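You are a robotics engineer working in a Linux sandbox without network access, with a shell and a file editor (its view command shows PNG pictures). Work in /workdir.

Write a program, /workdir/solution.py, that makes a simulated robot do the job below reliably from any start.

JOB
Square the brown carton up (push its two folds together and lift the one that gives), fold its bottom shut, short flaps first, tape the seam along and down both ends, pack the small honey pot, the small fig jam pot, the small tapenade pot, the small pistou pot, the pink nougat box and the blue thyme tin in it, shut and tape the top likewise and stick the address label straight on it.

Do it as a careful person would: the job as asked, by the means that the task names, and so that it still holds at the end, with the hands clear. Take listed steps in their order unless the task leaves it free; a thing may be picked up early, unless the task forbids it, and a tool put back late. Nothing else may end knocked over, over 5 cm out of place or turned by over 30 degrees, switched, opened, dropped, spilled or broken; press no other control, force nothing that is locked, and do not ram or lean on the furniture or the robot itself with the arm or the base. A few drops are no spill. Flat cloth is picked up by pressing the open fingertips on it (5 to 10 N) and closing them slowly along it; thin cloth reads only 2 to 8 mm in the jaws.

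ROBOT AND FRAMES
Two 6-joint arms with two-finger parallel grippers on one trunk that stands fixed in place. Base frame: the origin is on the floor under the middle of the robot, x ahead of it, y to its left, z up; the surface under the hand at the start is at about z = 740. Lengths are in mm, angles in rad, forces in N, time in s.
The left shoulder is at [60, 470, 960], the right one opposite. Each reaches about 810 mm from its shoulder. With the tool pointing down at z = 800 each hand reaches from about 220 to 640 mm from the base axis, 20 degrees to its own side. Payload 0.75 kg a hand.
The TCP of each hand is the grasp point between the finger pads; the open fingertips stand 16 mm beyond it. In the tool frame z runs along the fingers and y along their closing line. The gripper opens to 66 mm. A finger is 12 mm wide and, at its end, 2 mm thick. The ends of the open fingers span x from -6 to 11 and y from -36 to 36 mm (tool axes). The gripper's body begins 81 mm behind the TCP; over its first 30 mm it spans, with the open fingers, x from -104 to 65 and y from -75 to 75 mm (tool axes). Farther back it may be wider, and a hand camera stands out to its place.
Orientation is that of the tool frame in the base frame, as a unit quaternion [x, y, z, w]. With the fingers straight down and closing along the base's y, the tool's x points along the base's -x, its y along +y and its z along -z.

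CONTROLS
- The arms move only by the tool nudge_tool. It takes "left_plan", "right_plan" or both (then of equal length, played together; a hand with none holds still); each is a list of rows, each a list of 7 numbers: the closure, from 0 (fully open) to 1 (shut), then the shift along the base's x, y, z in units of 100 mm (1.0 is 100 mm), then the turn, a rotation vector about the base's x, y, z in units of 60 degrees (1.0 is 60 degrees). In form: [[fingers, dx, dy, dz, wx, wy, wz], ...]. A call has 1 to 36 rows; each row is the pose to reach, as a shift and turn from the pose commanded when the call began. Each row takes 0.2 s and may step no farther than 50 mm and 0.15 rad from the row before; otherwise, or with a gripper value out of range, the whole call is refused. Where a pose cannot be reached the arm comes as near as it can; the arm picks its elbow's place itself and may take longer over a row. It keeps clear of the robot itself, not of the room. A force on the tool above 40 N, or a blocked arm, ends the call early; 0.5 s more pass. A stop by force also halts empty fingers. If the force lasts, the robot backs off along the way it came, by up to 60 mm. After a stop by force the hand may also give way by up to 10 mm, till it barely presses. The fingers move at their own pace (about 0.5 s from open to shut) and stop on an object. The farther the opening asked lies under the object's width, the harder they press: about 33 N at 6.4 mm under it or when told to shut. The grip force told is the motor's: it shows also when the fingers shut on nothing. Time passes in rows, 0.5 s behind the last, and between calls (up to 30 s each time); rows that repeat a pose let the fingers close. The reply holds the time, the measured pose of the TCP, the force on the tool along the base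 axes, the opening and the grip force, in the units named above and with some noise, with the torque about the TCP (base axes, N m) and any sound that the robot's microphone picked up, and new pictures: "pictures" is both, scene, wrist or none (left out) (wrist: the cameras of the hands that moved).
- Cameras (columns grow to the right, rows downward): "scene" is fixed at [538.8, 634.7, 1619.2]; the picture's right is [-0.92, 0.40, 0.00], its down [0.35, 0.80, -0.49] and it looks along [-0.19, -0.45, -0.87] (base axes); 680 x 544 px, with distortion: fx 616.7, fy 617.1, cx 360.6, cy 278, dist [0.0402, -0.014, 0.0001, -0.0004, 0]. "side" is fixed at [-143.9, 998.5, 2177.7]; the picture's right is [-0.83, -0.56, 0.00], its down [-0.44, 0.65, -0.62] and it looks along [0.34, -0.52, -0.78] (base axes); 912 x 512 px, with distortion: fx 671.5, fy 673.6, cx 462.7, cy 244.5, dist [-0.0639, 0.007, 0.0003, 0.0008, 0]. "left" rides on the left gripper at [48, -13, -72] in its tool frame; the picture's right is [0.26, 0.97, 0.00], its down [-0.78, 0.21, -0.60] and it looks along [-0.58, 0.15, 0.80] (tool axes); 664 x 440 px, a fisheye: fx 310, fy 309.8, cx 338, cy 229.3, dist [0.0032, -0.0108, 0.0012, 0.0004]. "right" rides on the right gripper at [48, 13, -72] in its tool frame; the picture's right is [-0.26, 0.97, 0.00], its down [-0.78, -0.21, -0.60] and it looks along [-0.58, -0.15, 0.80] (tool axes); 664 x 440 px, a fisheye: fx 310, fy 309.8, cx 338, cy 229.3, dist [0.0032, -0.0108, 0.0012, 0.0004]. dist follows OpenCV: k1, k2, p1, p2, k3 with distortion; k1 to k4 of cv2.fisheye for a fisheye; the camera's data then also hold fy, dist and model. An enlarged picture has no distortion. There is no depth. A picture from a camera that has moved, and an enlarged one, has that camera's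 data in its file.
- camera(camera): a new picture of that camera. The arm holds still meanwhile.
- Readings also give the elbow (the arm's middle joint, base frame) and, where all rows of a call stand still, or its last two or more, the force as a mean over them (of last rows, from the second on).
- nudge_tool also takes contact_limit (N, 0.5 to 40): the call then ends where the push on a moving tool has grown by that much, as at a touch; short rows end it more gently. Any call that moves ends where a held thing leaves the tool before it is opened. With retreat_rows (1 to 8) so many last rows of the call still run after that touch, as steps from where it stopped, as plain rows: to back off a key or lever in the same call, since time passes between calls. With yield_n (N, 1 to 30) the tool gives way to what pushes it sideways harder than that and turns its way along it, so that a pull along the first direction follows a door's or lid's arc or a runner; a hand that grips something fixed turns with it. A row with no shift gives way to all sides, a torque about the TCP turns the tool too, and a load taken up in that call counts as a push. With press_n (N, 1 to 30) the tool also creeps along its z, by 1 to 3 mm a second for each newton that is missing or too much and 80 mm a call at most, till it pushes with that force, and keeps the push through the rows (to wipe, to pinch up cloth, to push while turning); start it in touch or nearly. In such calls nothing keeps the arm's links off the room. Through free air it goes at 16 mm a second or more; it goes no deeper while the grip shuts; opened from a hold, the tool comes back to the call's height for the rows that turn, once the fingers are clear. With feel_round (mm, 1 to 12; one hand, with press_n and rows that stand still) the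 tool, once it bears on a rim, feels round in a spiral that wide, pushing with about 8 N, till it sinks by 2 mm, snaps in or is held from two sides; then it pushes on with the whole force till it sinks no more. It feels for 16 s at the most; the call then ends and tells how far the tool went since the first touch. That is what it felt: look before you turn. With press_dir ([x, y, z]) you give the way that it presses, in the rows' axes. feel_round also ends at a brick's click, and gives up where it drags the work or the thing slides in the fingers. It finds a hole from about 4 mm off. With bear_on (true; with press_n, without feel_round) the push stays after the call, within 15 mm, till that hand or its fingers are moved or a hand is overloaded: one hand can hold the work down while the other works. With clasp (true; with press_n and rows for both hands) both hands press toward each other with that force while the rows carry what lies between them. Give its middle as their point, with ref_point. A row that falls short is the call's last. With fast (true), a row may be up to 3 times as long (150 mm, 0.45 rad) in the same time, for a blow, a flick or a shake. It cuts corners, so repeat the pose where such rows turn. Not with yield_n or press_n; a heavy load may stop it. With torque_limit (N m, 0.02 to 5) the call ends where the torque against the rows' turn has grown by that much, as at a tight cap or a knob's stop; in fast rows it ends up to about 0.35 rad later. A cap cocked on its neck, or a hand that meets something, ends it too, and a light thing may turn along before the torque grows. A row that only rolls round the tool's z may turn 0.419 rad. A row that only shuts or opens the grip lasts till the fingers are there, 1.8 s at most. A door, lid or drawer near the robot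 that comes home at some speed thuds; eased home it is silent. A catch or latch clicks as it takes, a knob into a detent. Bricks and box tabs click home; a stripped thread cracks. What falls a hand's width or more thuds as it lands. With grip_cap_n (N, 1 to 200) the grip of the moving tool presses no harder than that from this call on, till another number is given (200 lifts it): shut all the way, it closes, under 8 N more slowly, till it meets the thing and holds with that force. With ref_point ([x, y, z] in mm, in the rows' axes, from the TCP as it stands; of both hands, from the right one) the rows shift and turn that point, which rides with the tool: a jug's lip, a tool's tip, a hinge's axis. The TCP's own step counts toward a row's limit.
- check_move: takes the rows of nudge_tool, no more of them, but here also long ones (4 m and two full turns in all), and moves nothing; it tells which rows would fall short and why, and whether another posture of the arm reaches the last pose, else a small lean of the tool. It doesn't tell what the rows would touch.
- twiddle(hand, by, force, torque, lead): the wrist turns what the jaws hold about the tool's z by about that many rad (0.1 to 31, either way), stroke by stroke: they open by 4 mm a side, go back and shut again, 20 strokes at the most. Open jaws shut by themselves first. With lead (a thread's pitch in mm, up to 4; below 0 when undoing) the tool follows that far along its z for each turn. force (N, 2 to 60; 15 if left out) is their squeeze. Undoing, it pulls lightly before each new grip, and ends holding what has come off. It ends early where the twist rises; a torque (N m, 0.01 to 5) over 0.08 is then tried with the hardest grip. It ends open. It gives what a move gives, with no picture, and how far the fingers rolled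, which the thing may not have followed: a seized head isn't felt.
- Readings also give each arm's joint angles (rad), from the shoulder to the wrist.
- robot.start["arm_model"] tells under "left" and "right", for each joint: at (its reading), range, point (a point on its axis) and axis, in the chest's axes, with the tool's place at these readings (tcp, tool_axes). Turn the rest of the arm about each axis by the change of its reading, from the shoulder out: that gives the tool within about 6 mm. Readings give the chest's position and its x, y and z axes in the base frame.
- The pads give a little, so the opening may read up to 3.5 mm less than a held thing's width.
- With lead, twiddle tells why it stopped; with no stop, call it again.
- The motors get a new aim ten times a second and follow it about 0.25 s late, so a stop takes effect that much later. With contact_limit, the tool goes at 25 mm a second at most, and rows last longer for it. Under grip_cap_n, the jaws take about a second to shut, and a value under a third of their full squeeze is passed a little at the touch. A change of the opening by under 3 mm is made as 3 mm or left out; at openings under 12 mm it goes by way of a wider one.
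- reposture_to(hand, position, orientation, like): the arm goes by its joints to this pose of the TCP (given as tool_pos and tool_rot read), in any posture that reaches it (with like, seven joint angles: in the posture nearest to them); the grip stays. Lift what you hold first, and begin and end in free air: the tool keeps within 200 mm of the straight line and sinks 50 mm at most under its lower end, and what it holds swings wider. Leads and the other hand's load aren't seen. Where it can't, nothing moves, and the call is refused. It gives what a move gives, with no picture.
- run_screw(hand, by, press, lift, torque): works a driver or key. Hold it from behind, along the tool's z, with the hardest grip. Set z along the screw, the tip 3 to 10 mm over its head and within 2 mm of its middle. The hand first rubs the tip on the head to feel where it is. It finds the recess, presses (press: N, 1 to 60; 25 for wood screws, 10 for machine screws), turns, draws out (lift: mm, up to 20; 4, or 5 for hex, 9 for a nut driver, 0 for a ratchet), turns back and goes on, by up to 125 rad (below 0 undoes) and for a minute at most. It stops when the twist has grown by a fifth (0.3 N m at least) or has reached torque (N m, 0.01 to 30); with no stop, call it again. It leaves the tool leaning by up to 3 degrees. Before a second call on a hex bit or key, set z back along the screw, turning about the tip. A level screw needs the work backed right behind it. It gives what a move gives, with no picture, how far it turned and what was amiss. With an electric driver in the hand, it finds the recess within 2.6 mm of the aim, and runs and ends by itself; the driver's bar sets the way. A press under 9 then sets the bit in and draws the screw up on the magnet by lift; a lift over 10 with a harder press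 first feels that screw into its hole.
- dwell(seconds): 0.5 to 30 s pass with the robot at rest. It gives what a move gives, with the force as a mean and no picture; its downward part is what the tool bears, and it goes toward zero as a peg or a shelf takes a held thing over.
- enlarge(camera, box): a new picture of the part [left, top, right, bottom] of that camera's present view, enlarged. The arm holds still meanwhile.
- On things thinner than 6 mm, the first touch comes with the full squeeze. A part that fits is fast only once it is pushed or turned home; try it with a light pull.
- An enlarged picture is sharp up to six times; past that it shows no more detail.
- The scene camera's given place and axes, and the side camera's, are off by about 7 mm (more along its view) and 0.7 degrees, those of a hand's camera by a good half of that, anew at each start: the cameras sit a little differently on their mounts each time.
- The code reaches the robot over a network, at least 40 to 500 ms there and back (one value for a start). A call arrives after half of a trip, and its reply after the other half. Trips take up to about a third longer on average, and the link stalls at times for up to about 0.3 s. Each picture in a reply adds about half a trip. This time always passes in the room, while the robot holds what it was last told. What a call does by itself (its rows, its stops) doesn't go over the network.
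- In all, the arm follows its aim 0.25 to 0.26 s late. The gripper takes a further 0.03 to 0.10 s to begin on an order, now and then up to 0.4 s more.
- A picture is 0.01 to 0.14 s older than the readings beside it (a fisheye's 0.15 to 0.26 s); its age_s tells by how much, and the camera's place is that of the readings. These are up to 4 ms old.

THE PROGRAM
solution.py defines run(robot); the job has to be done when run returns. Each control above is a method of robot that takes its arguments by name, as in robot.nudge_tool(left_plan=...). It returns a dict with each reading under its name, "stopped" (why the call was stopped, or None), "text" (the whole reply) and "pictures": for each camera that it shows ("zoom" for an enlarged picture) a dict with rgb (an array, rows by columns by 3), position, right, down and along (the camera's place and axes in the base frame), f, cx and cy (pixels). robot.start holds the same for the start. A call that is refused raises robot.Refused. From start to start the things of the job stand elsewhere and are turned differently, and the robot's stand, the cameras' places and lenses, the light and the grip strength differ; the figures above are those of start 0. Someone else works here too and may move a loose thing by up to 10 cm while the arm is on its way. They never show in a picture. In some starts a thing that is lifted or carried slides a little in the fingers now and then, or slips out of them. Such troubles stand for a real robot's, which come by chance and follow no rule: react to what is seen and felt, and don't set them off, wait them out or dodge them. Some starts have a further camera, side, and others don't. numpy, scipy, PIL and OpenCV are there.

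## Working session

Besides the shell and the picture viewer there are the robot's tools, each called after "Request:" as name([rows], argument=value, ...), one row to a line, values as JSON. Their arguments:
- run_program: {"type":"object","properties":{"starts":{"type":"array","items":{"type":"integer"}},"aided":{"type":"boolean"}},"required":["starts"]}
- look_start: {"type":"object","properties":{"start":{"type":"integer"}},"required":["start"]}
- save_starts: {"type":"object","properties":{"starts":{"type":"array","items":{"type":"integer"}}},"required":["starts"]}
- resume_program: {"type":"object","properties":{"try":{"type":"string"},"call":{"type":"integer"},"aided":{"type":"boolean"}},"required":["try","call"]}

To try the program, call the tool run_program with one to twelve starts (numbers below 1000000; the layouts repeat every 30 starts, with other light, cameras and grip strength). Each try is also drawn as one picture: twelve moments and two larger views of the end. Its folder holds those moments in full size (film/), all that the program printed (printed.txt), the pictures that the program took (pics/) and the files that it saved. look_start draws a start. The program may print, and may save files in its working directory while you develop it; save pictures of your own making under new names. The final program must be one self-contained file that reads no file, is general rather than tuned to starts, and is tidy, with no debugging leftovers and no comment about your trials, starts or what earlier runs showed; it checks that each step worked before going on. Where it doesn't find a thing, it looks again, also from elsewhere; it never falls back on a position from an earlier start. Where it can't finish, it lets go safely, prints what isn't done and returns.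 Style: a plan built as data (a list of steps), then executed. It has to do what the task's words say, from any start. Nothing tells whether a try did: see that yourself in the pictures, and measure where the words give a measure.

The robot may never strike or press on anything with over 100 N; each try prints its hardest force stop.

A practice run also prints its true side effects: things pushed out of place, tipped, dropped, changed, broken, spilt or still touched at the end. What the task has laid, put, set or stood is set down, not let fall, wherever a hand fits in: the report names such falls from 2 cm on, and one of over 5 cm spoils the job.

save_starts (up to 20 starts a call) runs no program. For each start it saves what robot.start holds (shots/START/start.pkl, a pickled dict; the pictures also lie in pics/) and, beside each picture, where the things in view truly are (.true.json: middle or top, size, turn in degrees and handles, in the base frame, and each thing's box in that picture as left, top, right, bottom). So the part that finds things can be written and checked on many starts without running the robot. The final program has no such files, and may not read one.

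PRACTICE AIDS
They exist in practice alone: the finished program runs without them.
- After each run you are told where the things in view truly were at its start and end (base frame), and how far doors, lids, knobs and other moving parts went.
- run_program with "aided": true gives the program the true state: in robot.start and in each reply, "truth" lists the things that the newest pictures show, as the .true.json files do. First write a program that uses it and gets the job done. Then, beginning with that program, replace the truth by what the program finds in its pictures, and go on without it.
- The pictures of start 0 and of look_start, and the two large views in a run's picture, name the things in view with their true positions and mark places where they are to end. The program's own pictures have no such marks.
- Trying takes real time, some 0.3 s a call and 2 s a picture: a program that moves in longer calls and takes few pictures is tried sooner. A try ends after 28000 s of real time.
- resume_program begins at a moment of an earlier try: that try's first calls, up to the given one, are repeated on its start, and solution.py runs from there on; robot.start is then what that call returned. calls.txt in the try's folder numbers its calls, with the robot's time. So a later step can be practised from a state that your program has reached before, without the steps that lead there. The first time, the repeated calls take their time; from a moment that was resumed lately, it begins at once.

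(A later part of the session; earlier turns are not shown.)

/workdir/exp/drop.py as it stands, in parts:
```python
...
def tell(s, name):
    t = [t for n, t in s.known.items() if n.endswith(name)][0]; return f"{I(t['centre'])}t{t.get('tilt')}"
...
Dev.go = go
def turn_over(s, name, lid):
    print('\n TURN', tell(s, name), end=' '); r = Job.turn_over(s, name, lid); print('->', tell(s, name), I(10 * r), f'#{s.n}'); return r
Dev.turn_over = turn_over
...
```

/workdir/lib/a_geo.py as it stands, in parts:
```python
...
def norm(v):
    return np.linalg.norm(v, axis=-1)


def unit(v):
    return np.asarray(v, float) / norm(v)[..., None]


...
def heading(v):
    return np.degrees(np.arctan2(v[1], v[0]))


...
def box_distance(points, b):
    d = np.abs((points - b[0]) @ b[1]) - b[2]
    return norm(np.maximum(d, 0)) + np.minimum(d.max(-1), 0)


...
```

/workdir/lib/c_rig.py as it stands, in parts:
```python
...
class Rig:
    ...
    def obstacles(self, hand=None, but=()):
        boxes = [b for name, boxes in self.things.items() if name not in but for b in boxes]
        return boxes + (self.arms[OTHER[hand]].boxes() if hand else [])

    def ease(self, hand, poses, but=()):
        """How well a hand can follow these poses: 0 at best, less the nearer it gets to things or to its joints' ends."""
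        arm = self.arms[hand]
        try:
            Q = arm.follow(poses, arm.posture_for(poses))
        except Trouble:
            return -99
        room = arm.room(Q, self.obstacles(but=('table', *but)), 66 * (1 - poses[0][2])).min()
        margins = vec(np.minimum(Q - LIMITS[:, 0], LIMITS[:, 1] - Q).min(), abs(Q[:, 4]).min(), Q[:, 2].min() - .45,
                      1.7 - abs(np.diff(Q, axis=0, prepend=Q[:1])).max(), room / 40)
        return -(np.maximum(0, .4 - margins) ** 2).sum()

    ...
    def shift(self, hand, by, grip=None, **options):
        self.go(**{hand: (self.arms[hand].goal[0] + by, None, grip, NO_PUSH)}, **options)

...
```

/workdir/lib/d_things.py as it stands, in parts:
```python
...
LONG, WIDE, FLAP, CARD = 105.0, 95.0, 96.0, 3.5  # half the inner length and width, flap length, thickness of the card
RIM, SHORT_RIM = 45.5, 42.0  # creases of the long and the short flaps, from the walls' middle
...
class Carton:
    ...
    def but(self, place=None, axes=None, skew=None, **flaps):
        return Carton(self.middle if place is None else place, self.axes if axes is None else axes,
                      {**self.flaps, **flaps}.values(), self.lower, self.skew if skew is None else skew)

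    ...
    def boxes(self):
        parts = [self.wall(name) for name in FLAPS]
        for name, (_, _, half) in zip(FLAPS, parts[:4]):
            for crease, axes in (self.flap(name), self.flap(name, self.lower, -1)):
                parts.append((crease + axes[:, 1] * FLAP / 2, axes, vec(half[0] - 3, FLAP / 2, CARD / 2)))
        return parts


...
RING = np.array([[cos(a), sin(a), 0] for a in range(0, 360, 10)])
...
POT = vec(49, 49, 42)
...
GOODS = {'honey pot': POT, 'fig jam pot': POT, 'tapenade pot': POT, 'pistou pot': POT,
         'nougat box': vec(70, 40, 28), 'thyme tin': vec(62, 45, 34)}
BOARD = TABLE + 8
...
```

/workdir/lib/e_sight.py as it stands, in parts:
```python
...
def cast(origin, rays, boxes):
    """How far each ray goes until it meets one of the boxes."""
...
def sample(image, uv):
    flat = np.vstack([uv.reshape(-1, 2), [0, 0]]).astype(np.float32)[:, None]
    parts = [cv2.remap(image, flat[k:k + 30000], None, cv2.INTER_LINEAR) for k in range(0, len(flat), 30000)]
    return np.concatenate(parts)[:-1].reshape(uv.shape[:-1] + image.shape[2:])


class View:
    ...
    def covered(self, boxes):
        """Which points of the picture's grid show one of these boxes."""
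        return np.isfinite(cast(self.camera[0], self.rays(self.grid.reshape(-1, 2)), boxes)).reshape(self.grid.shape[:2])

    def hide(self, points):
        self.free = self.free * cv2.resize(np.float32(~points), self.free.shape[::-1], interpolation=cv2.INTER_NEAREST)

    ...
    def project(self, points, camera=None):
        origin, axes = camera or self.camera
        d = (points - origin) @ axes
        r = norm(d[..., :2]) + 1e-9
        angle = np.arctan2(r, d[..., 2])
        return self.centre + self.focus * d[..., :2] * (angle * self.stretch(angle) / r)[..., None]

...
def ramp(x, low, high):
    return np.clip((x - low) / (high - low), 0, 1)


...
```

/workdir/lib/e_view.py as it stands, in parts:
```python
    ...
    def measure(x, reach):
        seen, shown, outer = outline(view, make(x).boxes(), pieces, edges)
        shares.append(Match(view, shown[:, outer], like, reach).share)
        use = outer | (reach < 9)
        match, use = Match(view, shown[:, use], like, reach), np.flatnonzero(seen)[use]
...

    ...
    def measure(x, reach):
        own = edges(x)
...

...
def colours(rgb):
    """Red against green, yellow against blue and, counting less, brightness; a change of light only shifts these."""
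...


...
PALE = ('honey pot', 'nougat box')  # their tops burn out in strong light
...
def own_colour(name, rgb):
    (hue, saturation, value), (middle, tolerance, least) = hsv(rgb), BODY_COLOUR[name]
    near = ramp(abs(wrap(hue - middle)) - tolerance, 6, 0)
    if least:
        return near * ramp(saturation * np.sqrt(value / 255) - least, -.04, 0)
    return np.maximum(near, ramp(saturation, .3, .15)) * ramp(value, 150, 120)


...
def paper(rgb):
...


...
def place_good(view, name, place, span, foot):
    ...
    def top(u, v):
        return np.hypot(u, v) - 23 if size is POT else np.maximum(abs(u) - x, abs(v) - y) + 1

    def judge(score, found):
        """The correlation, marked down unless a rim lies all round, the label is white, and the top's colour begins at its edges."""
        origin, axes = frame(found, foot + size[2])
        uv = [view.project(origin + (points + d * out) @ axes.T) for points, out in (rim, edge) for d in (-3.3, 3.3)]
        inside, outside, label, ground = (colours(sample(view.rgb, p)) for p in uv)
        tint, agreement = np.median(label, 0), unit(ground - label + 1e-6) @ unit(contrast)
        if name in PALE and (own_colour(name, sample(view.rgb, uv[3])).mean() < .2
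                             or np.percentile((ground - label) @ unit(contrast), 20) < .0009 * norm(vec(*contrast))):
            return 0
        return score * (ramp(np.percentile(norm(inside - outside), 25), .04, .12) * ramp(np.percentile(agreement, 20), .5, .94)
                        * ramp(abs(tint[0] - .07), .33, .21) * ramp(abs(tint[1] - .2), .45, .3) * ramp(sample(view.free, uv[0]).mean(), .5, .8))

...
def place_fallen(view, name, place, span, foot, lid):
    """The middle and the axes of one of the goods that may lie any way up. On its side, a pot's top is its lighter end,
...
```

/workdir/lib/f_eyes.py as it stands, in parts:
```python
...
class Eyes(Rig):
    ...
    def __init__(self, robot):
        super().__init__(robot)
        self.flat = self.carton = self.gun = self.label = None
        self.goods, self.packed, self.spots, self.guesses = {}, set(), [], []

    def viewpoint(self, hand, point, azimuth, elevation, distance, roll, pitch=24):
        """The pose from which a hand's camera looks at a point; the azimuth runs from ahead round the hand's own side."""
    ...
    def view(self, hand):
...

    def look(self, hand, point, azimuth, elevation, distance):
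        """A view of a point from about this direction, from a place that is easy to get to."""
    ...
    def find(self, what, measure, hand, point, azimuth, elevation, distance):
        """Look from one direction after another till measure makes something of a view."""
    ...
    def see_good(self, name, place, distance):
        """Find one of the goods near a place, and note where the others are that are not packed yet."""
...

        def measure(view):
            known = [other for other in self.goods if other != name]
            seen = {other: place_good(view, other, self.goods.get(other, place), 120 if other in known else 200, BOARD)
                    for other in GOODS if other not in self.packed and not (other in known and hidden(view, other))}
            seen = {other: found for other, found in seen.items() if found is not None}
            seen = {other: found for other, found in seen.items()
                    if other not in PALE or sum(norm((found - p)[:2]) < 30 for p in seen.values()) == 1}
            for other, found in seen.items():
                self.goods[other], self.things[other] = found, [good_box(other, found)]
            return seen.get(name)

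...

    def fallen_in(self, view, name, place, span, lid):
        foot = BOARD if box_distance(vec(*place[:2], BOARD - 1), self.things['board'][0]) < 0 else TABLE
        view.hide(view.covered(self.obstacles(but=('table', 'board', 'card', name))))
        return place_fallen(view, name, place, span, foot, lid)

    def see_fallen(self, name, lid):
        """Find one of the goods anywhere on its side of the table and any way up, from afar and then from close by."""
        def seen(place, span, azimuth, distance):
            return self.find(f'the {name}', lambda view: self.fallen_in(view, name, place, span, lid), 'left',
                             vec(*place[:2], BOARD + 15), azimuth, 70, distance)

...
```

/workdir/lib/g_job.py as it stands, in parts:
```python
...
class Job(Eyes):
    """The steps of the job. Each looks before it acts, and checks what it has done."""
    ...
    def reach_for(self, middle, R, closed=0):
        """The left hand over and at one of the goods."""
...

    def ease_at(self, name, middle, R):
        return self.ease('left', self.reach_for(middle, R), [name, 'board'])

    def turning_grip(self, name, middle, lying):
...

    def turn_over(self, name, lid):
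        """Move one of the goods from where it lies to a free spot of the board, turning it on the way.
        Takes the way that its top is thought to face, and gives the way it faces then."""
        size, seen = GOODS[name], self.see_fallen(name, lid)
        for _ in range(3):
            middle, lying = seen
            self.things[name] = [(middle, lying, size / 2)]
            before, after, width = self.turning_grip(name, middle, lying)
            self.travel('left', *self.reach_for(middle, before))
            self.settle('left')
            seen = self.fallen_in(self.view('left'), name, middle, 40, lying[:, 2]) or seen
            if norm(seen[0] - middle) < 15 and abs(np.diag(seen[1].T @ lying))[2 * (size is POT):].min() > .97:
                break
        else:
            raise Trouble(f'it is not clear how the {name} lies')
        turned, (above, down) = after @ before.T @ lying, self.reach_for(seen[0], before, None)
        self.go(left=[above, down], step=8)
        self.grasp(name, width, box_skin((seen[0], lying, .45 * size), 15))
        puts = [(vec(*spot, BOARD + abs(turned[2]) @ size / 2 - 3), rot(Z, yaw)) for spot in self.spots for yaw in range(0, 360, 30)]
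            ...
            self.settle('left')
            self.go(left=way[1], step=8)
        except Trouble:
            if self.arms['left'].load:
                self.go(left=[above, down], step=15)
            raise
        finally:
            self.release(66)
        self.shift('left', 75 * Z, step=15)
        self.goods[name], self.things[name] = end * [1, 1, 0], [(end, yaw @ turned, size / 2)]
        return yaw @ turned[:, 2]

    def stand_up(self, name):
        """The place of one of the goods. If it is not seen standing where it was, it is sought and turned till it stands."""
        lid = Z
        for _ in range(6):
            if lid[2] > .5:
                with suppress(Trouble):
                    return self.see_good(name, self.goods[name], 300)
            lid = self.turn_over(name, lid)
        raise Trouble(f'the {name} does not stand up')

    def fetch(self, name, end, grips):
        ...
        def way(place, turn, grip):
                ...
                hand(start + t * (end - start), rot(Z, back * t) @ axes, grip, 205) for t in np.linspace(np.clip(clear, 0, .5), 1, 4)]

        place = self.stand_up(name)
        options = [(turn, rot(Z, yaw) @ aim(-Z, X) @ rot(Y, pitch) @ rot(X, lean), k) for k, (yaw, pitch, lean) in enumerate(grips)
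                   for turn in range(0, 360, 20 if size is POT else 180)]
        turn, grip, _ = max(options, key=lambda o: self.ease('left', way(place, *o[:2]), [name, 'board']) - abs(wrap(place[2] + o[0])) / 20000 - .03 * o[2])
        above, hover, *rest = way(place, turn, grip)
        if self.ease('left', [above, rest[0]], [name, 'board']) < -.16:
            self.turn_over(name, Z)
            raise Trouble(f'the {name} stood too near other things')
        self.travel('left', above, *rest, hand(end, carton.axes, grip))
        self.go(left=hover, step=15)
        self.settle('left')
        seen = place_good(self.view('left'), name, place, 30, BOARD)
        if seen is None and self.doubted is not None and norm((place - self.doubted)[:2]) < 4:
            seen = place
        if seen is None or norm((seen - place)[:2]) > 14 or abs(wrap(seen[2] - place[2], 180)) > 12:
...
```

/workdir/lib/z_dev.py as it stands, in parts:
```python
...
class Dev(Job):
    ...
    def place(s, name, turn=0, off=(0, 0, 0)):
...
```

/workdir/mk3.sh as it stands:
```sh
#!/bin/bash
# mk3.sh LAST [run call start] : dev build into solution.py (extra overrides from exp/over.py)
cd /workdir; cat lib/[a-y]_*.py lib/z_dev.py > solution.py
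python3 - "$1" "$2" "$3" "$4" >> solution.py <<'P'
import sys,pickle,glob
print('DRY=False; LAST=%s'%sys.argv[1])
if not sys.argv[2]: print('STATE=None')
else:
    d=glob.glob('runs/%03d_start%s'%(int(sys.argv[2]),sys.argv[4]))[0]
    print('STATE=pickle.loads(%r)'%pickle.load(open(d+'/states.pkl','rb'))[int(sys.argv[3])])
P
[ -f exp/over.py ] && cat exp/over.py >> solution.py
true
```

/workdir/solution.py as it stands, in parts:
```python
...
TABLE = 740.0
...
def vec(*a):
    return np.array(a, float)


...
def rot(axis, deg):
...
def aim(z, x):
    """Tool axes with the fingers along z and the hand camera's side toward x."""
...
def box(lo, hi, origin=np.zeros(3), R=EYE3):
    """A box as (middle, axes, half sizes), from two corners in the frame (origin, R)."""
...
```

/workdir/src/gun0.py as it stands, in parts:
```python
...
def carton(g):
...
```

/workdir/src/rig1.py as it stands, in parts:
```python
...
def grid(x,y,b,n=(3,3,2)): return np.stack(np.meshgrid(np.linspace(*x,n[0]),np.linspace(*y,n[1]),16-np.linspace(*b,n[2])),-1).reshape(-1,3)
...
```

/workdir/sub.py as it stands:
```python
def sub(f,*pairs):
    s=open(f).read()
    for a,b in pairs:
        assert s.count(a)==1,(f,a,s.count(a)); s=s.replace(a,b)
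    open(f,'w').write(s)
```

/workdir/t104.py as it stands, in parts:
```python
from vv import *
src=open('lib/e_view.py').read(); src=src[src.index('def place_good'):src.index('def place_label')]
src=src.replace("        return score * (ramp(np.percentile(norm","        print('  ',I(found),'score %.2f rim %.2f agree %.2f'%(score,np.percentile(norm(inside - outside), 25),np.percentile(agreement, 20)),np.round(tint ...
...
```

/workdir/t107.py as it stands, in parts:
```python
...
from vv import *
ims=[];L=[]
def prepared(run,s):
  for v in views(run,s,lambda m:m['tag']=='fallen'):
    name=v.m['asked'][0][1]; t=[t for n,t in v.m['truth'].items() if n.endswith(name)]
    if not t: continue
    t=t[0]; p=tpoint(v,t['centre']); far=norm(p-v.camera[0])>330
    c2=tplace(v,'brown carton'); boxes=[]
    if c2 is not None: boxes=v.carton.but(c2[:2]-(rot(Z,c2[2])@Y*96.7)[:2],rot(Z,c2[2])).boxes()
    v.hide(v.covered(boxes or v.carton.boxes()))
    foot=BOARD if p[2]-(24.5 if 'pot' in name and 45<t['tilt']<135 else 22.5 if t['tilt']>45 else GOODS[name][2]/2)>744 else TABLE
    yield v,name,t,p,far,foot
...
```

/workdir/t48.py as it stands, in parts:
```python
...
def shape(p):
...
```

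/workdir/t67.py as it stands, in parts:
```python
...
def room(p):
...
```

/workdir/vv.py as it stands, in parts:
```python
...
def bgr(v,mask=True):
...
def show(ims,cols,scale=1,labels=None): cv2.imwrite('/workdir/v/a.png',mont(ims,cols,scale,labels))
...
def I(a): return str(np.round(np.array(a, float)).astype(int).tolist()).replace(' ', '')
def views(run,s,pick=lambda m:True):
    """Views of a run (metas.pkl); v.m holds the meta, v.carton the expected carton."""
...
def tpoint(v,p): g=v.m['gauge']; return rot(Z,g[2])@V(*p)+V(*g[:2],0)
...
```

```bash
cd /workdir && export OMP_NUM_THREADS=1 && python3 - <<'E'
from sub import sub
sub('lib/e_view.py',
("""        return np.hypot(u, v) - 23 if size is POT else np.maximum(abs(u) - x, abs(v) - y) + 1

""","""        return np.hypot(u, v) - 23 if size is POT else np.maximum(abs(u) - x, abs(v) - y) + 1

    def end_step(origin, axes):
        \"\"\"The lesser step in colour at the two ends of a lid's label; the label on a pot's side has none.\"\"\"
        points = np.array([[[(end * u, v, 0) for v in range(-6, 7, 2)] for end in (-1, 1)] for u in (16.5, 21.3)])
        label, ground = colours(sample(view.rgb, view.project(origin + points @ axes.T))) @ unit(contrast)
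        return np.median(ground - label, 1).min()

"""),
("""        tint, agreement = np.median(label, 0), unit(ground - label + 1e-6) @ unit(contrast)
        if name in PALE and (own_colour(name, sample(view.rgb, uv[3])).mean() < .2
                             or np.percentile((ground - label) @ unit(contrast), 20) < .0009 * norm(vec(*contrast))):
            return 0
""","""        tint, steps, agreement = np.median(label, 0), (ground - label) @ unit(contrast), unit(ground - label + 1e-6) @ unit(contrast)
        if name in PALE and (own_colour(name, sample(view.rgb, uv[3])).mean() < .2 or np.percentile(steps, 20) < .0009 * norm(vec(*contrast))):
            return 0
        if size is POT and end_step(origin, axes) < .13 * np.median(steps):
            return 0
"""))
sub('lib/c_rig.py',
("def ease(self, hand, poses, but=()):","def ease(self, hand, poses, but=(), also=()):"),
("room = arm.room(Q, self.obstacles(but=('table', *but)), 66","room = arm.room(Q, [*self.obstacles(but=('table', *but)), *also], 66"))
sub('lib/f_eyes.py',
("""    def fallen_in(self, view, name, place, span, lid):
        foot = BOARD if box_distance(vec(*place[:2], BOARD - 1), self.things['board'][0]) < 0 else TABLE
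        view.hide(view.covered(self.obstacles(but=('table', 'board', 'card', name))))
        return place_fallen(view, name, place, span, foot, lid)

    def see_fallen(self, name, lid):
""","""    def on_board(self, place):
        return box_distance(vec(*place[:2], BOARD - 1), self.things['board'][0]) < 0

    def fallen_in(self, view, name, place, span):
        view.hide(view.covered(self.obstacles(but=('table', 'board', 'card', name))))
        return place_fallen(view, name, place, span, BOARD if self.on_board(place) else TABLE, self.tops[name])

    def see_fallen(self, name):
"""),
("self.fallen_in(view, name, place, span, lid), 'left',\n                             vec(","self.fallen_in(view, name, place, span), 'left', vec("),
("""        self.goods, self.packed, self.spots, self.guesses = {}, set(), [], []
""","""        self.goods, self.packed, self.spots, self.guesses = {}, set(), [], []
        self.tops = dict.fromkeys(GOODS, Z)  # the way that the top of each of the goods is thought to face
"""))
sub('lib/g_job.py',
("""        return self.ease('left', self.reach_for(middle, R), [name, 'board'])
""","""        flaps = box((-LONG - 12, -WIDE - 12, RIM), (LONG + 12, WIDE + 12, RIM + FLAP + 8), self.carton.middle, self.carton.axes)
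        return self.ease('left', self.reach_for(middle, R), [name, 'board'], [flaps])
"""),
("""    def turn_over(self, name, lid):
        \"\"\"Move one of the goods from where it lies to a free spot of the board, turning it on the way.
        Takes the way that its top is thought to face, and gives the way it faces then.\"\"\"
        size, seen = GOODS[name], self.see_fallen(name, lid)
""","""    def turn_over(self, name):
        \"\"\"Move one of the goods from where it lies to a free spot of the board, turning it toward upright on the way.\"\"\"
        size, seen = GOODS[name], self.see_fallen(name)
"""),
("""            self.things[name] = [(middle, lying, size / 2)]
""","""            self.things[name], self.tops[name] = [(middle, lying, size / 2)], lying[:, 2]
"""),
("name, middle, 40, lying[:, 2]) or seen","name, middle, 40) or seen"),
("""        self.shift('left', 75 * Z, step=15)
        self.goods[name], self.things[name] = end * [1, 1, 0], [(end, yaw @ turned, size / 2)]
        return yaw @ turned[:, 2]
""","""        self.goods[name], self.things[name], self.tops[name] = end * [1, 1, 0], [(end, yaw @ turned, size / 2)], yaw @ turned[:, 2]
        self.shift('left', 75 * Z, step=15)
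"""),
("""If it is not seen standing where it was, it is sought and turned till it stands.\"\"\"
        lid = Z
        for _ in range(6):
            if lid[2] > .5:
                with suppress(Trouble):
                    return self.see_good(name, self.goods[name], 300)
            lid = self.turn_over(name, lid)
""","""If it is not seen standing on the board, it is sought and turned till it does.\"\"\"
        for _ in range(6):
            with suppress(Trouble):
                if self.tops[name][2] > .5 and self.on_board(self.see_good(name, self.goods[name], 300)):
                    return self.goods[name]
            self.turn_over(name)
"""),
("self.turn_over(name, Z)","self.turn_over(name)"))
sub('exp/drop.py',("def turn_over(s, name, lid):","def turn_over(s, name):"),("r = Job.turn_over(s, name, lid); print('->', tell(s, name), I(10 * r), f'#{s.n}'); return r","Job.turn_over(s, name); print('->', tell(s, name), I(10 * s.tops[name]), f'#{s.n}')"))
E
cat > t118.py <<'E'
# colours of the tapenade pot's body (inside its true outline) over many views, and of shadows on the board
from vv import *
A=[];B=[]
for run,s in [(102,6016),(103,5029),(104,5032),(105,5036),(108,5029),(92,5031),(92,5034),(85,15),(85,26),(85,27)]:
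    px=[];sh=[]
    for v in views(run,s,lambda m:15<=m['step']<=17 and m['h']=='left'):
        t=[t for n,t in v.m['truth'].items() if n.endswith('tapenade pot')]
        if not t: continue
        p=tpoint(v,t[0]['centre']); d=norm(p-v.camera[0])
        if d>480 or p[1]<180: continue
        R=aim(v.camera[0]-p,X+Y); uv=v.project(np.vstack([p+r*RING@R.T for r in(8,13,18,21)]))
        c=sample(v.rgb,uv)[sample(v.free,uv)>.9]; px.append(c[c.max(1)<130])
        b=[t for n,t in v.m['truth'].items() if 'board' in n]
        if b:
            g=np.array([(x,y,4) for x in range(-85,86,5) for y in range(-120,121,5)])@rot(Z,b[0]['yaw']).T+b[0]['centre']; g=np.array([tpoint(v,q) for q in g])
            v.hide(v.covered([box((-38,-38,-38),(38,38,38),tpoint(v,t['centre'])) for n,t in v.m['truth'].items() if any(n.endswith(k) for k in GOODS)]))
            uv=v.project(g); c=sample(v.rgb,uv)[sample(v.free,uv)>.9]; sh.append(c)
    px=np.vstack(px); sh=np.vstack(sh); lo=sh[sh.max(1)<140]
    print(run,s,'pot r-b',np.percentile(px[:,0]-px[:,2],(5,25,50,75)).round(),'v',np.percentile(px.max(1),(25,50,75,90)).round(),'| board',np.median(sh,0).round(),'dark share %.2f'%(len(lo)/len(sh)),np.median(lo,0).round() if len(lo) else '','own %.2f'%own_colour('tapenade pot',sh).mean())
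E
cat off.py | head -12; python3 t118.py
```

```text
# offline kinematics: lib + true layouts
import glob,json,pickle,sys,os,time
from scipy.optimize import least_squares
exec(''.join(open(f).read() for f in sorted(glob.glob('/workdir/lib/[a-y]_*.py'))))
V=vec; np.set_printoptions(precision=1,suppress=True,linewidth=200)
def layout(s):
    T={}
    for f in glob.glob(f'/workdir/shots/{s}/pics/*.true.json'):
        for t in json.load(open(f))['things']: T[t['name']]=t
    return T
def world(s):
    L=layout(s); w={'table': [box((150, -1000, 600), (1100, 1000, TABLE))],'stand': [box((-200, -620, 700), (165, 620, 833))]}
102 6016 pot r-b [-1.  9. 17. 24.] v [ 37.  50.  72. 105.] | board [223. 241. 254.] dark share 0.01 [ 89. 101. 122.] own 0.00
103 5029 pot r-b [16. 21. 27. 33.] v [ 33.  45.  65. 102.] | board [58. 70. 84.] dark share 0.86 [56. 69. 83.] own 0.07
104 5032 pot r-b [-10.  -3.   5.  22.] v [ 29.  53.  78. 105.] | board [179. 200. 232.] dark share 0.05 [ 80.  97. 120.] own 0.00
105 5036 pot r-b [ 7. 13. 15. 19.] v [32. 59. 81. 98.] | board [124. 134. 148.] dark share 0.35 [101. 110. 124.] own 0.23
108 5029 pot r-b [13. 18. 24. 31.] v [34. 43. 59. 94.] | board [60. 72. 86.] dark share 0.80 [58. 70. 83.] own 0.09
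92 5031 pot r-b [-7. -5. -3.  2.] v [ 30.  60. 108. 113.] | board [123. 143. 166.] dark share 0.06 [ 72.  85. 103.] own 0.00
92 5034 pot r-b [ 8. 10. 11. 15.] v [ 28.  52.  94. 109.] | board [124. 141. 157.] dark share 0.33 [ 79.  91. 106.] own 0.10
85 15 pot r-b [14. 20. 25. 31.] v [ 22.  38.  77. 117.] | board [35. 39. 46.] dark share 0.63 [30. 34. 41.] own 0.24
85 26 pot r-b [ 4.  5.  7. 11.] v [ 42.  84. 103. 115.] | board [128. 138. 160.] dark share 0.13 [ 99. 108. 128.] own 0.05
85 27 pot r-b [-1.  0.  2.  9.] v [ 25.  64. 106. 117.] | board [107. 125. 149.] dark share 0.18 [ 83. 101. 123.] own 0.01
```

```bash
cd /workdir && export OMP_NUM_THREADS=1 && python3 - <<'E'
from sub import sub
sub('lib/e_view.py',
("""    return np.maximum(near, ramp(saturation, .3, .15)) * ramp(value, 150, 120)
""","""    grey = ramp(saturation, .3, .15) * ramp((rgb[..., 2] - rgb[..., 0]) / (value + 30), .13, .08)
    return np.maximum(near, grey) * ramp(value, 150, 120)
"""))
s=open('lib/f_eyes.py').read(); k=s.index("        def seen(place, span, azimuth, distance):")
open('lib/f_eyes.py','w').write(s[:k]+"""        def measure(view):
            if rough := self.fallen_in(view, name, around, 280):
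                return self.fallen_in(self.look('left', rough[0], heading(view.camera[0] - rough[0]), 70, 240), name, rough[0], 40)

        around = vec(430, 340, BOARD + 15)
        return self.find(f'the {name}', measure, 'left', around, 130, 70, 440)
""")
s=open('t107.py').read().replace("ims=[];L=[]","ims=[];L=[];SH=[]").replace("    if not t: continue\n    t=t[0]","    if not t or os.environ.get('G','') not in name: continue\n    t=t[0]"); open('t107.py','w').write(s)
E
tail -14 lib/f_eyes.py; grep -n "def heading" -A3 lib/a_geo.py; G=tapenade python3 t107.py 102 6016 103 5029 104 5032 105 5036 108 5029 | cut -c1-100
```

```text
        return box_distance(vec(*place[:2], BOARD - 1), self.things['board'][0]) < 0

    def fallen_in(self, view, name, place, span):
        view.hide(view.covered(self.obstacles(but=('table', 'board', 'card', name))))
        return place_fallen(view, name, place, span, BOARD if self.on_board(place) else TABLE, self.tops[name])

    def see_fallen(self, name):
        """Find one of the goods anywhere on its side of the table and any way up, from afar and then from close by."""
        def measure(view):
            if rough := self.fallen_in(view, name, around, 280):
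                return self.fallen_in(self.look('left', rough[0], heading(view.camera[0] - rough[0]), 70, 240), name, rough[0], 40)

        around = vec(430, 340, BOARD + 15)
        return self.find(f'the {name}', measure, 'left', around, 130, 70, 440)
53:def heading(v):
54-    return np.degrees(np.arctan2(v[1], v[0]))
55-
56-
353 tapen far 90 -> ('[220,266,8]', '[10,3,0]') [] 1s
356 tapen near 90 -> ('[0,0,0]', '[8,6,0]') [] 1s
361 tapen near 90 -> ('[0,0,0]', '[-5,8,0]') [] 1s
353 tapen far 90 -> None [] 4s
356 tapen near 90 -> ('[0,0,0]', '[-10,-2,0]') [] 1s
359 tapen near 90 -> None [] 1s
348 tapen far 90 -> ('[-2,2,8]', '[7,7,0]') [] 1s
351 tapen near 90 -> ('[0,0,0]', '[7,8,0]') [] 1s
354 tapen near 90 -> None [] 1s
489 tapen far 90 -> None [] 4s
492 tapen far 90 -> None [] 4s
495 tapen far 90 -> None [] 4s
498 tapen far 90 -> None [] 4s
505 tapen near 90 -> None [] 1s
```

```bash
cd /workdir && export OMP_NUM_THREADS=1 && cat > t119.py <<'E'
from t107 import *
ims=[];L=[]
for run,s,ns in [(102,6016,[353]),(103,5029,[353,359]),(105,5036,[354]),(108,5029,[492,495])]:
  for v,name,t,p,far,foot in prepared(run,s):
    if v.n not in ns: continue
    im=bgr(v); own=own_colour(name,v.rgb)*v.free; pp=paper(v.rgb)*v.free
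    m=np.dstack([pp*255,own*255,own*255]).astype(np.uint8)
    if far and run==102: ims+=[cv2.resize(im,(360,240)),cv2.resize(m,(360,240))]
    else:
        w=int(310*75/norm(p-v.camera[0])); ims+=[cv2.resize(cv2.getRectSubPix(i,(3*w,2*w),tuple(v.project(p))),(360,240),interpolation=cv2.INTER_CUBIC) for i in(im,m)]
    L+=[f'{run}#{v.n}','']
show(ims,4,1,L)
E
python3 t119.py; sed -n '/^def search/,/^def /p' lib/e_sight.py; sed -n '/^class Match/,/^def /p' lib/e_sight.py
```

```text
def search(view, edges, like, place, span, width):
    """The place (x, y, heading) within a span of the given one at which a thing's outline best parts its colour from the rest."""
    radius = norm(edges[0, :, :2]).max()
    shifts, turns = places(place, span, vec(1, 1, np.degrees(1 / radius)) * width * .7)
    edges, scores = edges[:, ::edges.shape[1] // 70 + 1], np.zeros((len(turns), len(shifts)))
    blur = width * view.focus[0] / norm(view.camera[0] - vec(*place[:2], edges[0, :, 2].mean())) / 2.5
    image = cv2.GaussianBlur((like(view.rgb) - .5) * view.free, (0, 0), blur)
    for k, turn in enumerate(turns):
        points, _, out = edges @ rot(Z, turn).T
        for sign in (1, -1):
            scores[k] += sign * sample(image, view.project(points - sign * width * out + shifts)).mean(1)
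    k, n = np.unravel_index(scores.argmax(), scores.shape)
    return vec(*shifts[n, 0, :2], turns[k])
class Match:
    """Edges that were expected in a view, and where they were found."""

    def __init__(self, view, edges, like, reach):
        uv, step = view.across(*edges)
        off = view.trace(uv, step, like, reach)
        self.view, self.used, self.count = view, np.isfinite(off), (sample(view.free, uv - 5 * step) * sample(view.free, uv + 5 * step) > .9).sum()
        self.step, self.found = step[self.used], (uv + step * off[:, None])[self.used]
        self.hits = (abs(off[self.used]) < 1.5).sum()
        self.share = self.hits / max(self.count, 30)

    def misfit(self, points, camera=None):
        return ((self.view.project(points[self.used], camera) - self.found) * self.step).sum(1)


def ramp(x, low, high):
```

View /workdir/v/a.png

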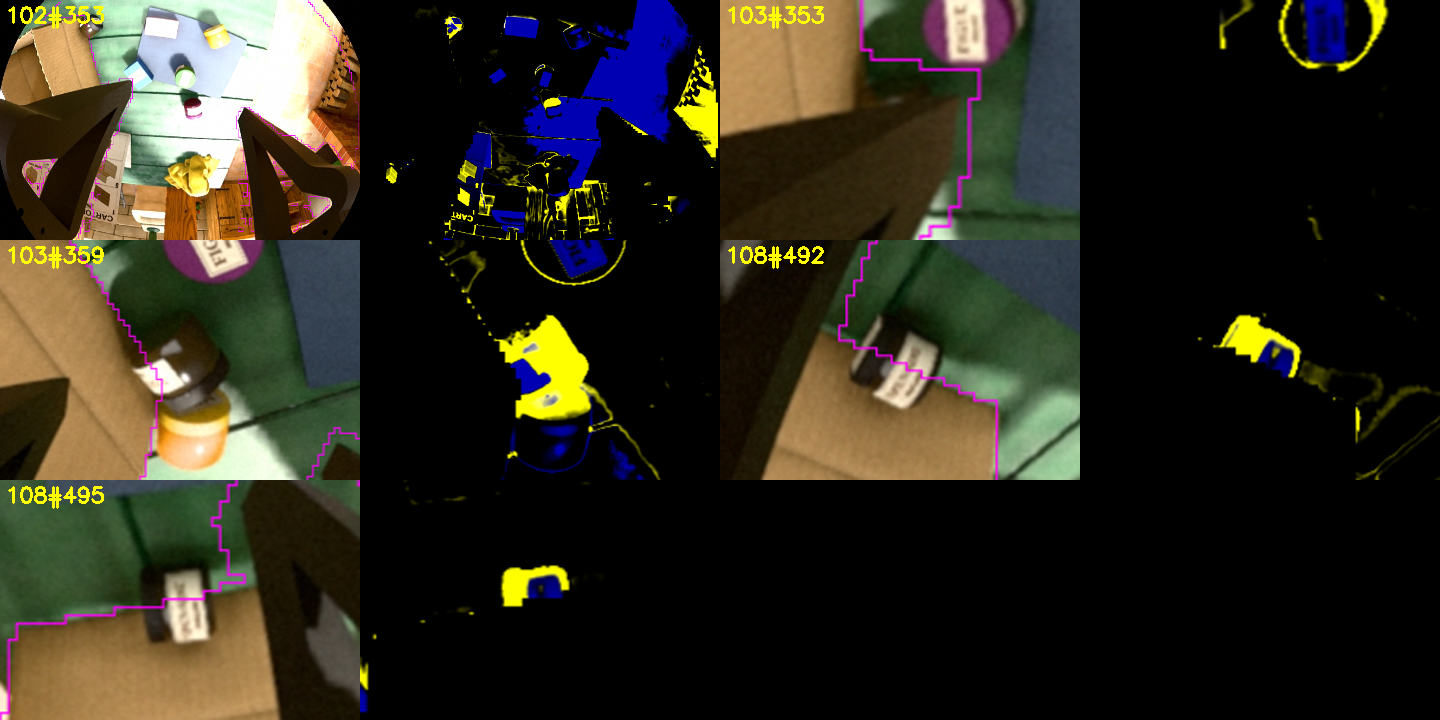

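```bash
cd /workdir && sed -n 1,112p lib/e_sight.py; grep -n "covered" lib/*.py | cut -c1-170
```

```text
# ---------------------------------------------------------------- pictures from the hands' cameras

def cast(origin, rays, boxes):
    """How far each ray goes until it meets one of the boxes."""
    best = np.full(len(rays), np.inf)
    for middle, axes, half in boxes:
        o, d = (origin - middle) @ axes, rays @ axes + 1e-9
        a, b = (-half - o) / d, (half - o) / d
        enter, leave = np.minimum(a, b).max(1), np.maximum(a, b).min(1)
        best = np.where((enter < leave) & (enter > 0), np.minimum(enter, best), best)
    return best


def sample(image, uv):
    flat = np.vstack([uv.reshape(-1, 2), [0, 0]]).astype(np.float32)[:, None]
    parts = [cv2.remap(image, flat[k:k + 30000], None, cv2.INTER_LINEAR) for k in range(0, len(flat), 30000)]
    return np.concatenate(parts)[:-1].reshape(uv.shape[:-1] + image.shape[2:])


class View:
    """A fisheye picture, the joint readings that go with it, and which of its pixels the robot does not hide."""

    def __init__(self, arm, other, picture):
        self.arm, self.q = arm, arm.q
        p, R = arm.read_pose(arm.q)
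        self.mount = R.T @ (picture['position'] - p), R.T @ np.array([picture[k] for k in ('right', 'down', 'along')]).T
        self.focus, self.centre, self.dist = vec(picture['f'], picture['fy']), vec(picture['cx'], picture['cy']), picture['dist']
        self.rgb = cv2.GaussianBlur(picture['rgb'].astype(np.float32), (0, 0), .7)
        self.camera = self.pose()
        self.free = np.ones(self.rgb.shape[:2], np.float32)
        self.grid = np.stack(np.meshgrid(*[np.arange(1.5, n, 4) for n in self.free.shape[::-1]]), -1)
        p, R = arm.pose()
        fingers = [(p + R @ c, R, half + 1.5) for name, (c, _, half) in hand_boxes(arm.side, arm.gap).items() if 'finger' in name]
        own = self.covered(fingers) & (cv2.erode(self.rgb.max(-1), np.ones((7, 7)))[2::4, 2::4] < 100)
        self.hide(own | self.covered(other.boxes()) | (norm(self.grid - self.centre) > 1.04 * self.focus[0]))

    def covered(self, boxes):
        """Which points of the picture's grid show one of these boxes."""
        return np.isfinite(cast(self.camera[0], self.rays(self.grid.reshape(-1, 2)), boxes)).reshape(self.grid.shape[:2])

    def hide(self, points):
        self.free = self.free * cv2.resize(np.float32(~points), self.free.shape[::-1], interpolation=cv2.INTER_NEAREST)

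    def pose(self, errors=None):
        e = self.arm.errors if errors is None else errors
        p, R = self.arm.pose(self.q, e)
        return p + R @ (self.mount[0] + e[12:15]), R @ expm(np.radians(e[15:18])) @ self.mount[1]

    def stretch(self, angle):
        return 1 + sum(k * np.minimum(angle, 1.3) ** (2 * n + 2) for n, k in enumerate(self.dist))

    def project(self, points, camera=None):
        origin, axes = camera or self.camera
        d = (points - origin) @ axes
        r = norm(d[..., :2]) + 1e-9
        angle = np.arctan2(r, d[..., 2])
        return self.centre + self.focus * d[..., :2] * (angle * self.stretch(angle) / r)[..., None]

    def rays(self, uv):
        xy = (uv - self.centre) / self.focus
        r = angle = norm(xy) + 1e-9
        for _ in range(5):
            angle = r / self.stretch(angle)
        return np.column_stack([xy * (np.sin(angle) / r)[:, None], np.cos(angle)]) @ self.camera[1].T

    def across(self, points, along, out):
        """Where edge points lie in the picture, and the unit steps across their edges there, toward out."""
        uv = self.project(points)
        step = unit(self.project(points + along) - uv)[:, ::-1] * [1, -1]
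        return uv, step * np.sign(((self.project(points + out) - uv) * step).sum(1))[:, None]

    def trace(self, uv, step, like, reach):
        """For each expected edge point: how far along its step a thing of this likeness ends, or nan."""
        s = np.arange(-reach - 4, reach + 5)
        line = uv[:, None] + step[:, None] * s[:, None]
        rgb, free = sample(self.rgb, line), sample(self.free, line) > .99
        alike = like(rgb)
        change = np.pad(norm(rgb[:, 2:] - rgb[:, :-2]), ((0, 0), (1, 1)))
        inside, outside = (alike[:, :-8] + alike[:, 1:-7]) / 2, (alike[:, 8:] + alike[:, 7:-1]) / 2
        strength = change[:, 4:-4] * inside * np.clip(1.05 + 2 / reach - outside, 0, 1) * free[:, :-8] * free[:, 8:]
        best, rows = (strength * (1 - .4 * (s[4:-4] / reach) ** 2)).argmax(1), np.arange(len(uv))
        near = best[:, None] + 4 + np.arange(-2, 3)
        weight = change[rows[:, None], near] ** 3 + 1e-6
        return np.where(strength[rows, best] > 12, (weight * s[near]).sum(1) / weight.sum(1), np.nan)


class Match:
    """Edges that were expected in a view, and where they were found."""

    def __init__(self, view, edges, like, reach):
        uv, step = view.across(*edges)
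        off = view.trace(uv, step, like, reach)
        self.view, self.used, self.count = view, np.isfinite(off), (sample(view.free, uv - 5 * step) * sample(view.free, uv + 5 * step) > .9).sum()
        self.step, self.found = step[self.used], (uv + step * off[:, None])[self.used]
        self.hits = (abs(off[self.used]) < 1.5).sum()
        self.share = self.hits / max(self.count, 30)

    def misfit(self, points, camera=None):
        return ((self.view.project(points[self.used], camera) - self.found) * self.step).sum(1)


def ramp(x, low, high):
    return np.clip((x - low) / (high - low), 0, 1)


def tints(rgb):
    """Red over green and green over blue as shares of the brightness, and the brightness."""
    r, g, b = np.moveaxis(rgb, -1, 0)
    return (r - g) / (r + g + b + 30), (g - b) / (r + g + b + 30), (r + g + b) / 3

lib/e_sight.py:36:        own = self.covered(fingers) & (cv2.erode(self.rgb.max(-1), np.ones((7, 7)))[2::4, 2::4] < 100)
lib/e_sight.py:37:        self.hide(own | self.covered(other.boxes()) | (norm(self.grid - self.centre) > 1.04 * self.focus[0]))
lib/e_sight.py:39:    def covered(self, boxes):
lib/e_view.py:308:        view.hide(view.covered([box((-30, -30, 0), (30, 30, 40), *frame(rough, foot))]))
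lib/f_eyes.py:213:        view.hide(view.covered(self.obstacles(but=('table', 'board', 'card', name))))
```

```bash
cd /workdir && export OMP_NUM_THREADS=1 && python3 - <<'E'
from sub import sub
sub('lib/e_sight.py',
("""    def covered(self, boxes):
        \"\"\"Which points of the picture's grid show one of these boxes.\"\"\"
        return np.isfinite(cast(self.camera[0], self.rays(self.grid.reshape(-1, 2)), boxes)).reshape(self.grid.shape[:2])
""","""    def covered(self, boxes, others=()):
        \"\"\"Which points of the picture's grid show one of these boxes, with none of the others before it.\"\"\"
        eye, rays = self.camera[0], self.rays(self.grid.reshape(-1, 2))
        return (cast(eye, rays, boxes) < cast(eye, rays, others)).reshape(self.grid.shape[:2])
"""))
sub('lib/f_eyes.py',
("""        view.hide(view.covered(self.obstacles(but=('table', 'board', 'card', name))))
""","""        by_wall = box((-LONG, WIDE + 6, -RIM), (LONG, WIDE + 55, 10), self.carton.middle, self.carton.axes)
        view.hide(view.covered(self.obstacles(but=('table', 'board', 'card', name)), [by_wall]))
"""),
("""        around = vec(430, 340, BOARD + 15)
        return self.find(f'the {name}', measure, 'left', around, 130, 70, 440)""","""        around = vec(430, 320, BOARD + 15)
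        return self.find(f'the {name}', measure, 'left', around, 170, 70, 440)"""))
s=open('t107.py').read().replace("    v.hide(v.covered(boxes or v.carton.boxes()))","    k=v.carton if c2 is None else v.carton.but(c2[:2]-(rot(Z,c2[2])@Y*96.7)[:2],rot(Z,c2[2]))\n    v.hide(v.covered(k.boxes(),[box((-LONG,WIDE+6,-RIM),(LONG,WIDE+55,10),k.middle,k.axes)]*int(os.environ.get('W',1))))\n    if os.environ.get('NEAR') and p[1]>250: continue"); open('t107.py','w').write(s)
E
(NEAR=1 W=0 python3 t107.py 102 6016 103 5029 104 5032 105 5036 108 5029 > /tmp/w0.txt 2>&1 &) ; sleep 3; NEAR=1 W=1 python3 t107.py 102 6016 103 5029 104 5032 105 5036 108 5029 > /tmp/w1.txt; sleep 15; paste <(cut -c1-60 /tmp/w0.txt | tr -d "'") <(cut -d'>' -f2 /tmp/w1.txt| tr -d "'") | column -t -s$'\t'
```

```text
bash: column: command not found
```

```bash
cd /workdir && paste <(cut -c1-60 /tmp/w0.txt | tr -d "'" | sed 's/\[\] .*//') <(cut -d'>' -f2 /tmp/w1.txt| tr -d "'"| sed 's/\[\] .*//')
```

```text
353 tapen far 90 -> ([220,266,8], [10,3,0]) 	 ([220,266,8], [10,3,0]) 
356 tapen near 90 -> ([0,0,0], [8,6,0]) 	 ([0,-1,0], [-6,8,0]) 
361 tapen near 90 -> ([0,0,0], [-5,8,0]) 	 ([0,0,0], [-5,8,0]) 
303 honey far 90 -> ([9,170,4], [0,0,-10]) 	 ([9,170,4], [0,0,-10]) 
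306 honey near 90 -> ([-1,-1,-1], [-2,-10,0]) 	 ([-1,-1,-1], [-2,-10,0]) 
309 honey near 90 -> ([-2,0,-1], [-2,-10,0]) 	 ([-2,0,-1], [-2,-10,0]) 
353 tapen far 90 -> None 	 None 
356 tapen near 90 -> ([0,0,0], [-10,-2,0]) 	 ([0,0,0], [-10,-1,0]) 
359 tapen near 90 -> None 	 None 
298 honey far 0 -> ([-5,3,8], [0,0,10]) 	 ([-5,3,8], [0,0,10]) 
301 honey near 0 -> ([0,-1,0], [0,0,10]) 	 ([0,-1,0], [0,0,10]) 
304 honey near 0 -> ([-1,0,0], [0,0,10]) 	 ([-1,0,0], [0,0,10]) 
323 fig j far 0 -> ([-1,0,12], [5,8,0]) 	 ([-1,0,12], [5,8,0]) 
326 fig j near 0 -> ([0,-2,0], [0,0,10]) 	 ([0,-2,0], [0,0,10]) 
329 fig j near 0 -> ([0,0,0], [0,0,10]) 	 ([0,0,0], [0,0,10]) 
348 tapen far 90 -> ([-2,2,8], [7,7,0]) 	 ([-2,2,8], [7,7,0]) 
351 tapen near 90 -> ([0,0,0], [7,8,0]) 	 ([0,0,0], [6,8,0]) 
354 tapen near 90 -> None 	 None 
311 fig j far 0 -> ([-5,1,12], [5,9,0]) 	 ([-5,1,12], [5,9,0]) 
314 fig j near 0 -> ([3,-2,0], [0,0,10]) 	 ([3,-2,0], [0,0,10]) 
317 fig j near 0 -> ([2,-1,0], [0,0,10]) 	 ([2,-1,0], [0,0,10]) 
325 honey far 90 -> ([-4,3,7], [-3,-9,0]) 	 ([-4,3,7], [-1,-10,0]) 
328 honey near 90 -> ([0,-1,-1], [-1,-10,0]) 	 ([0,-1,-1], [-1,-10,0]) 
333 honey near 90 -> ([-1,-1,-1], [-1,-10,0]) 	 ([-1,-1,-1], [-1,-10,0]) 
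489 tapen far 90 -> None 	 None 
492 tapen far 90 -> None 	 None 
495 tapen far 90 -> None 	 ([1,9,7], [10,-1,0]) 
498 tapen far 90 -> None 	 None 
505 tapen near 90 -> None 	 None 
```

```bash
cd /workdir && export OMP_NUM_THREADS=1 && (echo SEED=1; cat exp/drop.py) > exp/over.py; ./mk3.sh 21 92 284 5029 && python3 -c "import ast;ast.parse(open('solution.py').read())" && echo ok
```

```text
ok
```

Request:
resume_program(try="092_start5029", call=284, aided=true)

```text
start 5029: the program ran to its end; ended at 1483 s after 500 calls; force stops 0; side effects: none; picture: runs/109_start5029/film.png
truly, at the start (base frame, mm): brown carton middle [421.0, 94.0, 742.0], turned -81.0 degrees; small honey pot middle [502.0, 315.0, 769.0], turned 172.0 degrees; brown carton inside top [382.0, 88.0, 838.0], turned -81.0 degrees; small fig jam pot middle [415.0, 326.0, 769.0], turned 172.0 degrees; small tapenade pot middle [513.0, 396.0, 769.0], turned 172.0 degrees; small pistou pot middle [426.0, 408.0, 769.0], turned 172.0 degrees; pink nougat box middle [524.0, 477.0, 762.0], turned 172.0 degrees; blue thyme tin middle [437.0, 489.0, 765.0], turned 172.0 degrees; address label middle [498.0, -314.0, 815.0], turned -90.0 degrees; brown carton left bottom flap middle [331.0, 91.0, 749.0], turned to 0.0 degrees (shut 90.0, open 0.0); brown carton front bottom flap middle [329.0, 80.0, 742.0], turned to 0.0 degrees (shut 90.0, open 0.0); brown carton back bottom flap middle [358.0, -108.0, 752.0], turned to 0.0 degrees (shut 90.0, open 0.0); brown carton left wall middle [420.0, 104.0, 749.0], turned to 2.0 degrees (shut 90.0, open 0.0); brown carton right bottom flap middle [363.0, -117.0, 745.0], turned to -0.0 degrees (shut 90.0, open 0.0); brown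 carton back wall middle [450.0, -93.0, 752.0], turned to 178.0 degrees (shut 90.0, open 0.0); brown carton right wall middle [452.0, -104.0, 745.0], turned to 2.0 degrees (shut 90.0, open 0.0)
truly, at the end (base frame, mm): brown carton middle [397.0, 172.0, 787.0], turned 0.0 degrees; small honey pot middle [501.0, 315.0, 773.0], turned -127.0 degrees; small fig jam pot middle [415.0, 327.0, 769.0], turned 172.0 degrees; small tapenade pot middle [513.0, 396.0, 769.0], turned 172.0 degrees; small pistou pot middle [425.0, 408.0, 769.0], turned 172.0 degrees; pink nougat box middle [524.0, 477.0, 762.0], turned 172.0 degrees; blue thyme tin middle [437.0, 489.0, 765.0], turned 172.0 degrees; address label middle [498.0, -314.0, 815.0], turned -90.0 degrees; brown carton front top flap middle [397.0, 171.0, 881.0], turned to 1.2 degrees (shut 90.0, open 0.0); red tape gun middle [422.0, -450.0, 769.0], turned 1.0 degrees; preserves board middle [469.0, 402.0, 744.0], turned 172.0 degrees; label feeder middle [526.0, -314.0, 777.0], turned -90.0 degrees; brown carton left top flap middle [293.0, 75.0, 877.0], turned to 0.0 degrees (shut 90.0, open 0.0); brown carton right top flap middle [505.0, 76.0, 877.0], turned to 1.1 degrees (shut 90.0, open 0.0); brown carton back top flap middle [402.0, -21.0, 881.0], turned to 0.1 degrees (shut 90.0, open 0.0); brown carton left wall middle [293.0, 75.0, 787.0], turned to 88.7 degrees (shut 90.0, open 0.0)
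truly, parts that move: brown carton left bottom flap turns from 90 (shut) to 0 (open) degrees: 0 at the start, 0 to 89.9 on the way, 89.9 at the end; brown carton front bottom flap turns from 90 (shut) to 0 (open) degrees: 0 at the start, 0 to 90.1 on the way, 90.1 at the end; brown carton back bottom flap turns from 90 (shut) to 0 (open) degrees: 0 at the start, 0 to 90.1 on the way, 90.1 at the end; brown carton left wall turns from 90 (shut) to 0 (open) degrees: 2 at the start, 2 to 88.7 on the way, 88.7 at the end; brown carton right bottom flap turns from 90 (shut) to 0 (open) degrees: -0 at the start, -0 to 89.9 on the way, 89.9 at the end; brown carton back wall turns from 90 (shut) to 0 (open) degrees: 178 at the start, 91.3 to 178 on the way, 91.3 at the end; brown carton right wall turns from 90 (shut) to 0 (open) degrees: 2 at the start, 2 to 88.7 on the way, 88.7 at the end; brown carton front top flap turns from 90 (shut) to 0 (open) degrees: 1.2 at the start, 1.2 to 1.2 on the way, 1.2 at the end
]> -> [502,315,773]t90 [10,0,0] #530

 TURN [502,315,773]t90 <280#533 [-1,-1,-1][-10,0,0]> <40#536 [-1,0,-1][10,0,0]> grip[0,0,-10]>[0,0,-10] e-0.00 <40#540 [-2,-1,-1][10,0,0]> -> [503,315,773]t90 [10,0,0] #548
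Could not pack the honey pot: the honey pot does not stand up.

 TURN [503,315,773]t90 <280#558 [0,-1,-1][-10,0,0]> <40#561 [-1,-1,-1][10,0,0]> grip[0,0,-10]>[0,0,-10] e-0.00 <40#565 [-2,-2,-1][10,0,0]> -> [501,317,773]t90 [10,0,0] #573

 TURN [501,317,773]t90 <280#576 [0,-1,-1][10,0,0]> <40#579 [-1,-1,-1][10,0,0]> grip[0,-3,-9]>[0,-3,-9] e-0.00 <40#583 [-2,-1,-1][10,0,0]> -> [503,316,773]t90 [-9,-5,0] #591

 TURN [503,316,773]t90 <280#594 [-1,-2,-1][-9,-4,0]> <40#597 [-1,-1,-1][-9,-5,0]> grip[0,0,-10]>[0,0,-10] e-0.00 <40#601 [-1,-1,-1][-9,-5,0]> -> [503,316,773]t90 [10,0,0] #609

 TURN [503,316,773]t90 <280#612 [0,-1,-1][10,0,0]> <40#615 [-1,0,-1][10,0,0]> grip[0,0,-10]>[0,0,-10] e-0.00 <40#619 [-2,-2,-1][10,0,0]> -> [502,309,773]t90 [10,0,0] #627

 TURN [502,309,773]t90 <280#630 [-1,-1,-1][-10,0,0]> <40#633 [-2,-1,-1][10,0,0]> grip[0,0,-10]>[0,0,-10] e-0.00 <40#637 [-2,-2,-1][10,0,0]> -> [502,313,773]t90 [10,0,0] #645

 TURN [502,313,773]t90 <280#648 [0,-2,-1][-10,0,0]> <40#651 [-1,-1,-1][10,0,0]> grip[0,0,-10]>[0,0,-10] e-0.00 <40#655 [-2,-2,-1][10,0,0]> -> [502,316,773]t90 [10,0,0] #663
Could not pack the honey pot: the honey pot does not stand up.

 TURN [502,316,773]t90 <280#673 [0,-1,-1][-10,0,0]> <40#676 [-1,-2,-1][10,-1,0]> grip[0,-3,-9]>[0,-3,-9] e-0.00 <40#680 [-2,-2,-1][10,-1,0]> -> [504,315,773]t90 [-9,-5,0] #688

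 TURN [504,315,773]t90 <280#691 [-2,-2,-1][9,4,0]> <40#694 [-2,-1,-1][-9,-4,0]> grip[0,0,-10]>[0,0,-10] e-0.00 <40#698 [-1,0,-1][-9,-5,0]> -> [503,318,773]t90 [8,-6,0] #706

 TURN [503,318,773]t90 <280#709 [-1,-2,-1][-8,6,0]> <40#712 [-1,-1,-1][8,-6,0]> grip[0,0,-10]>[0,0,-10] e-0.00 <40#716 [-2,-1,-1][8,-5,0]> -> [500,315,772]t90 [8,-6,0] #724

 TURN [500,315,772]t90 <280#727 [-1,-2,0][-8,6,0]> <40#730 [-1,-1,0][8,-6,0]> grip[0,0,-10]>[0,0,-10] e-0.00 <40#734 [-2,-2,0][8,-6,0]> -> [502,315,773]t90 [8,-6,0] #742

 TURN [502,315,773]t90 <280#745 [0,-2,-1][-8,6,0]> <40#748 [-1,-1,-1][8,-6,0]> grip[0,0,-10]>[0,0,-10] e-0.00 <40#752 [-1,-2,-1][8,-6,0]> -> [501,315,772]t90 [8,-6,0] #760

 TURN [501,315,772]t90 <280#763 [0,-1,0][-8,6,0]> <40#766 [-1,-1,0][8,-6,0]> grip[0,0,-10]>[0,0,-10] e-0.00 <40#770 [-2,-1,0][8,-6,0]> -> [501,315,773]t90 [8,-6,0] #778
Could not pack the honey pot: the honey pot does not stand up.
GAVE UP 15 778
```

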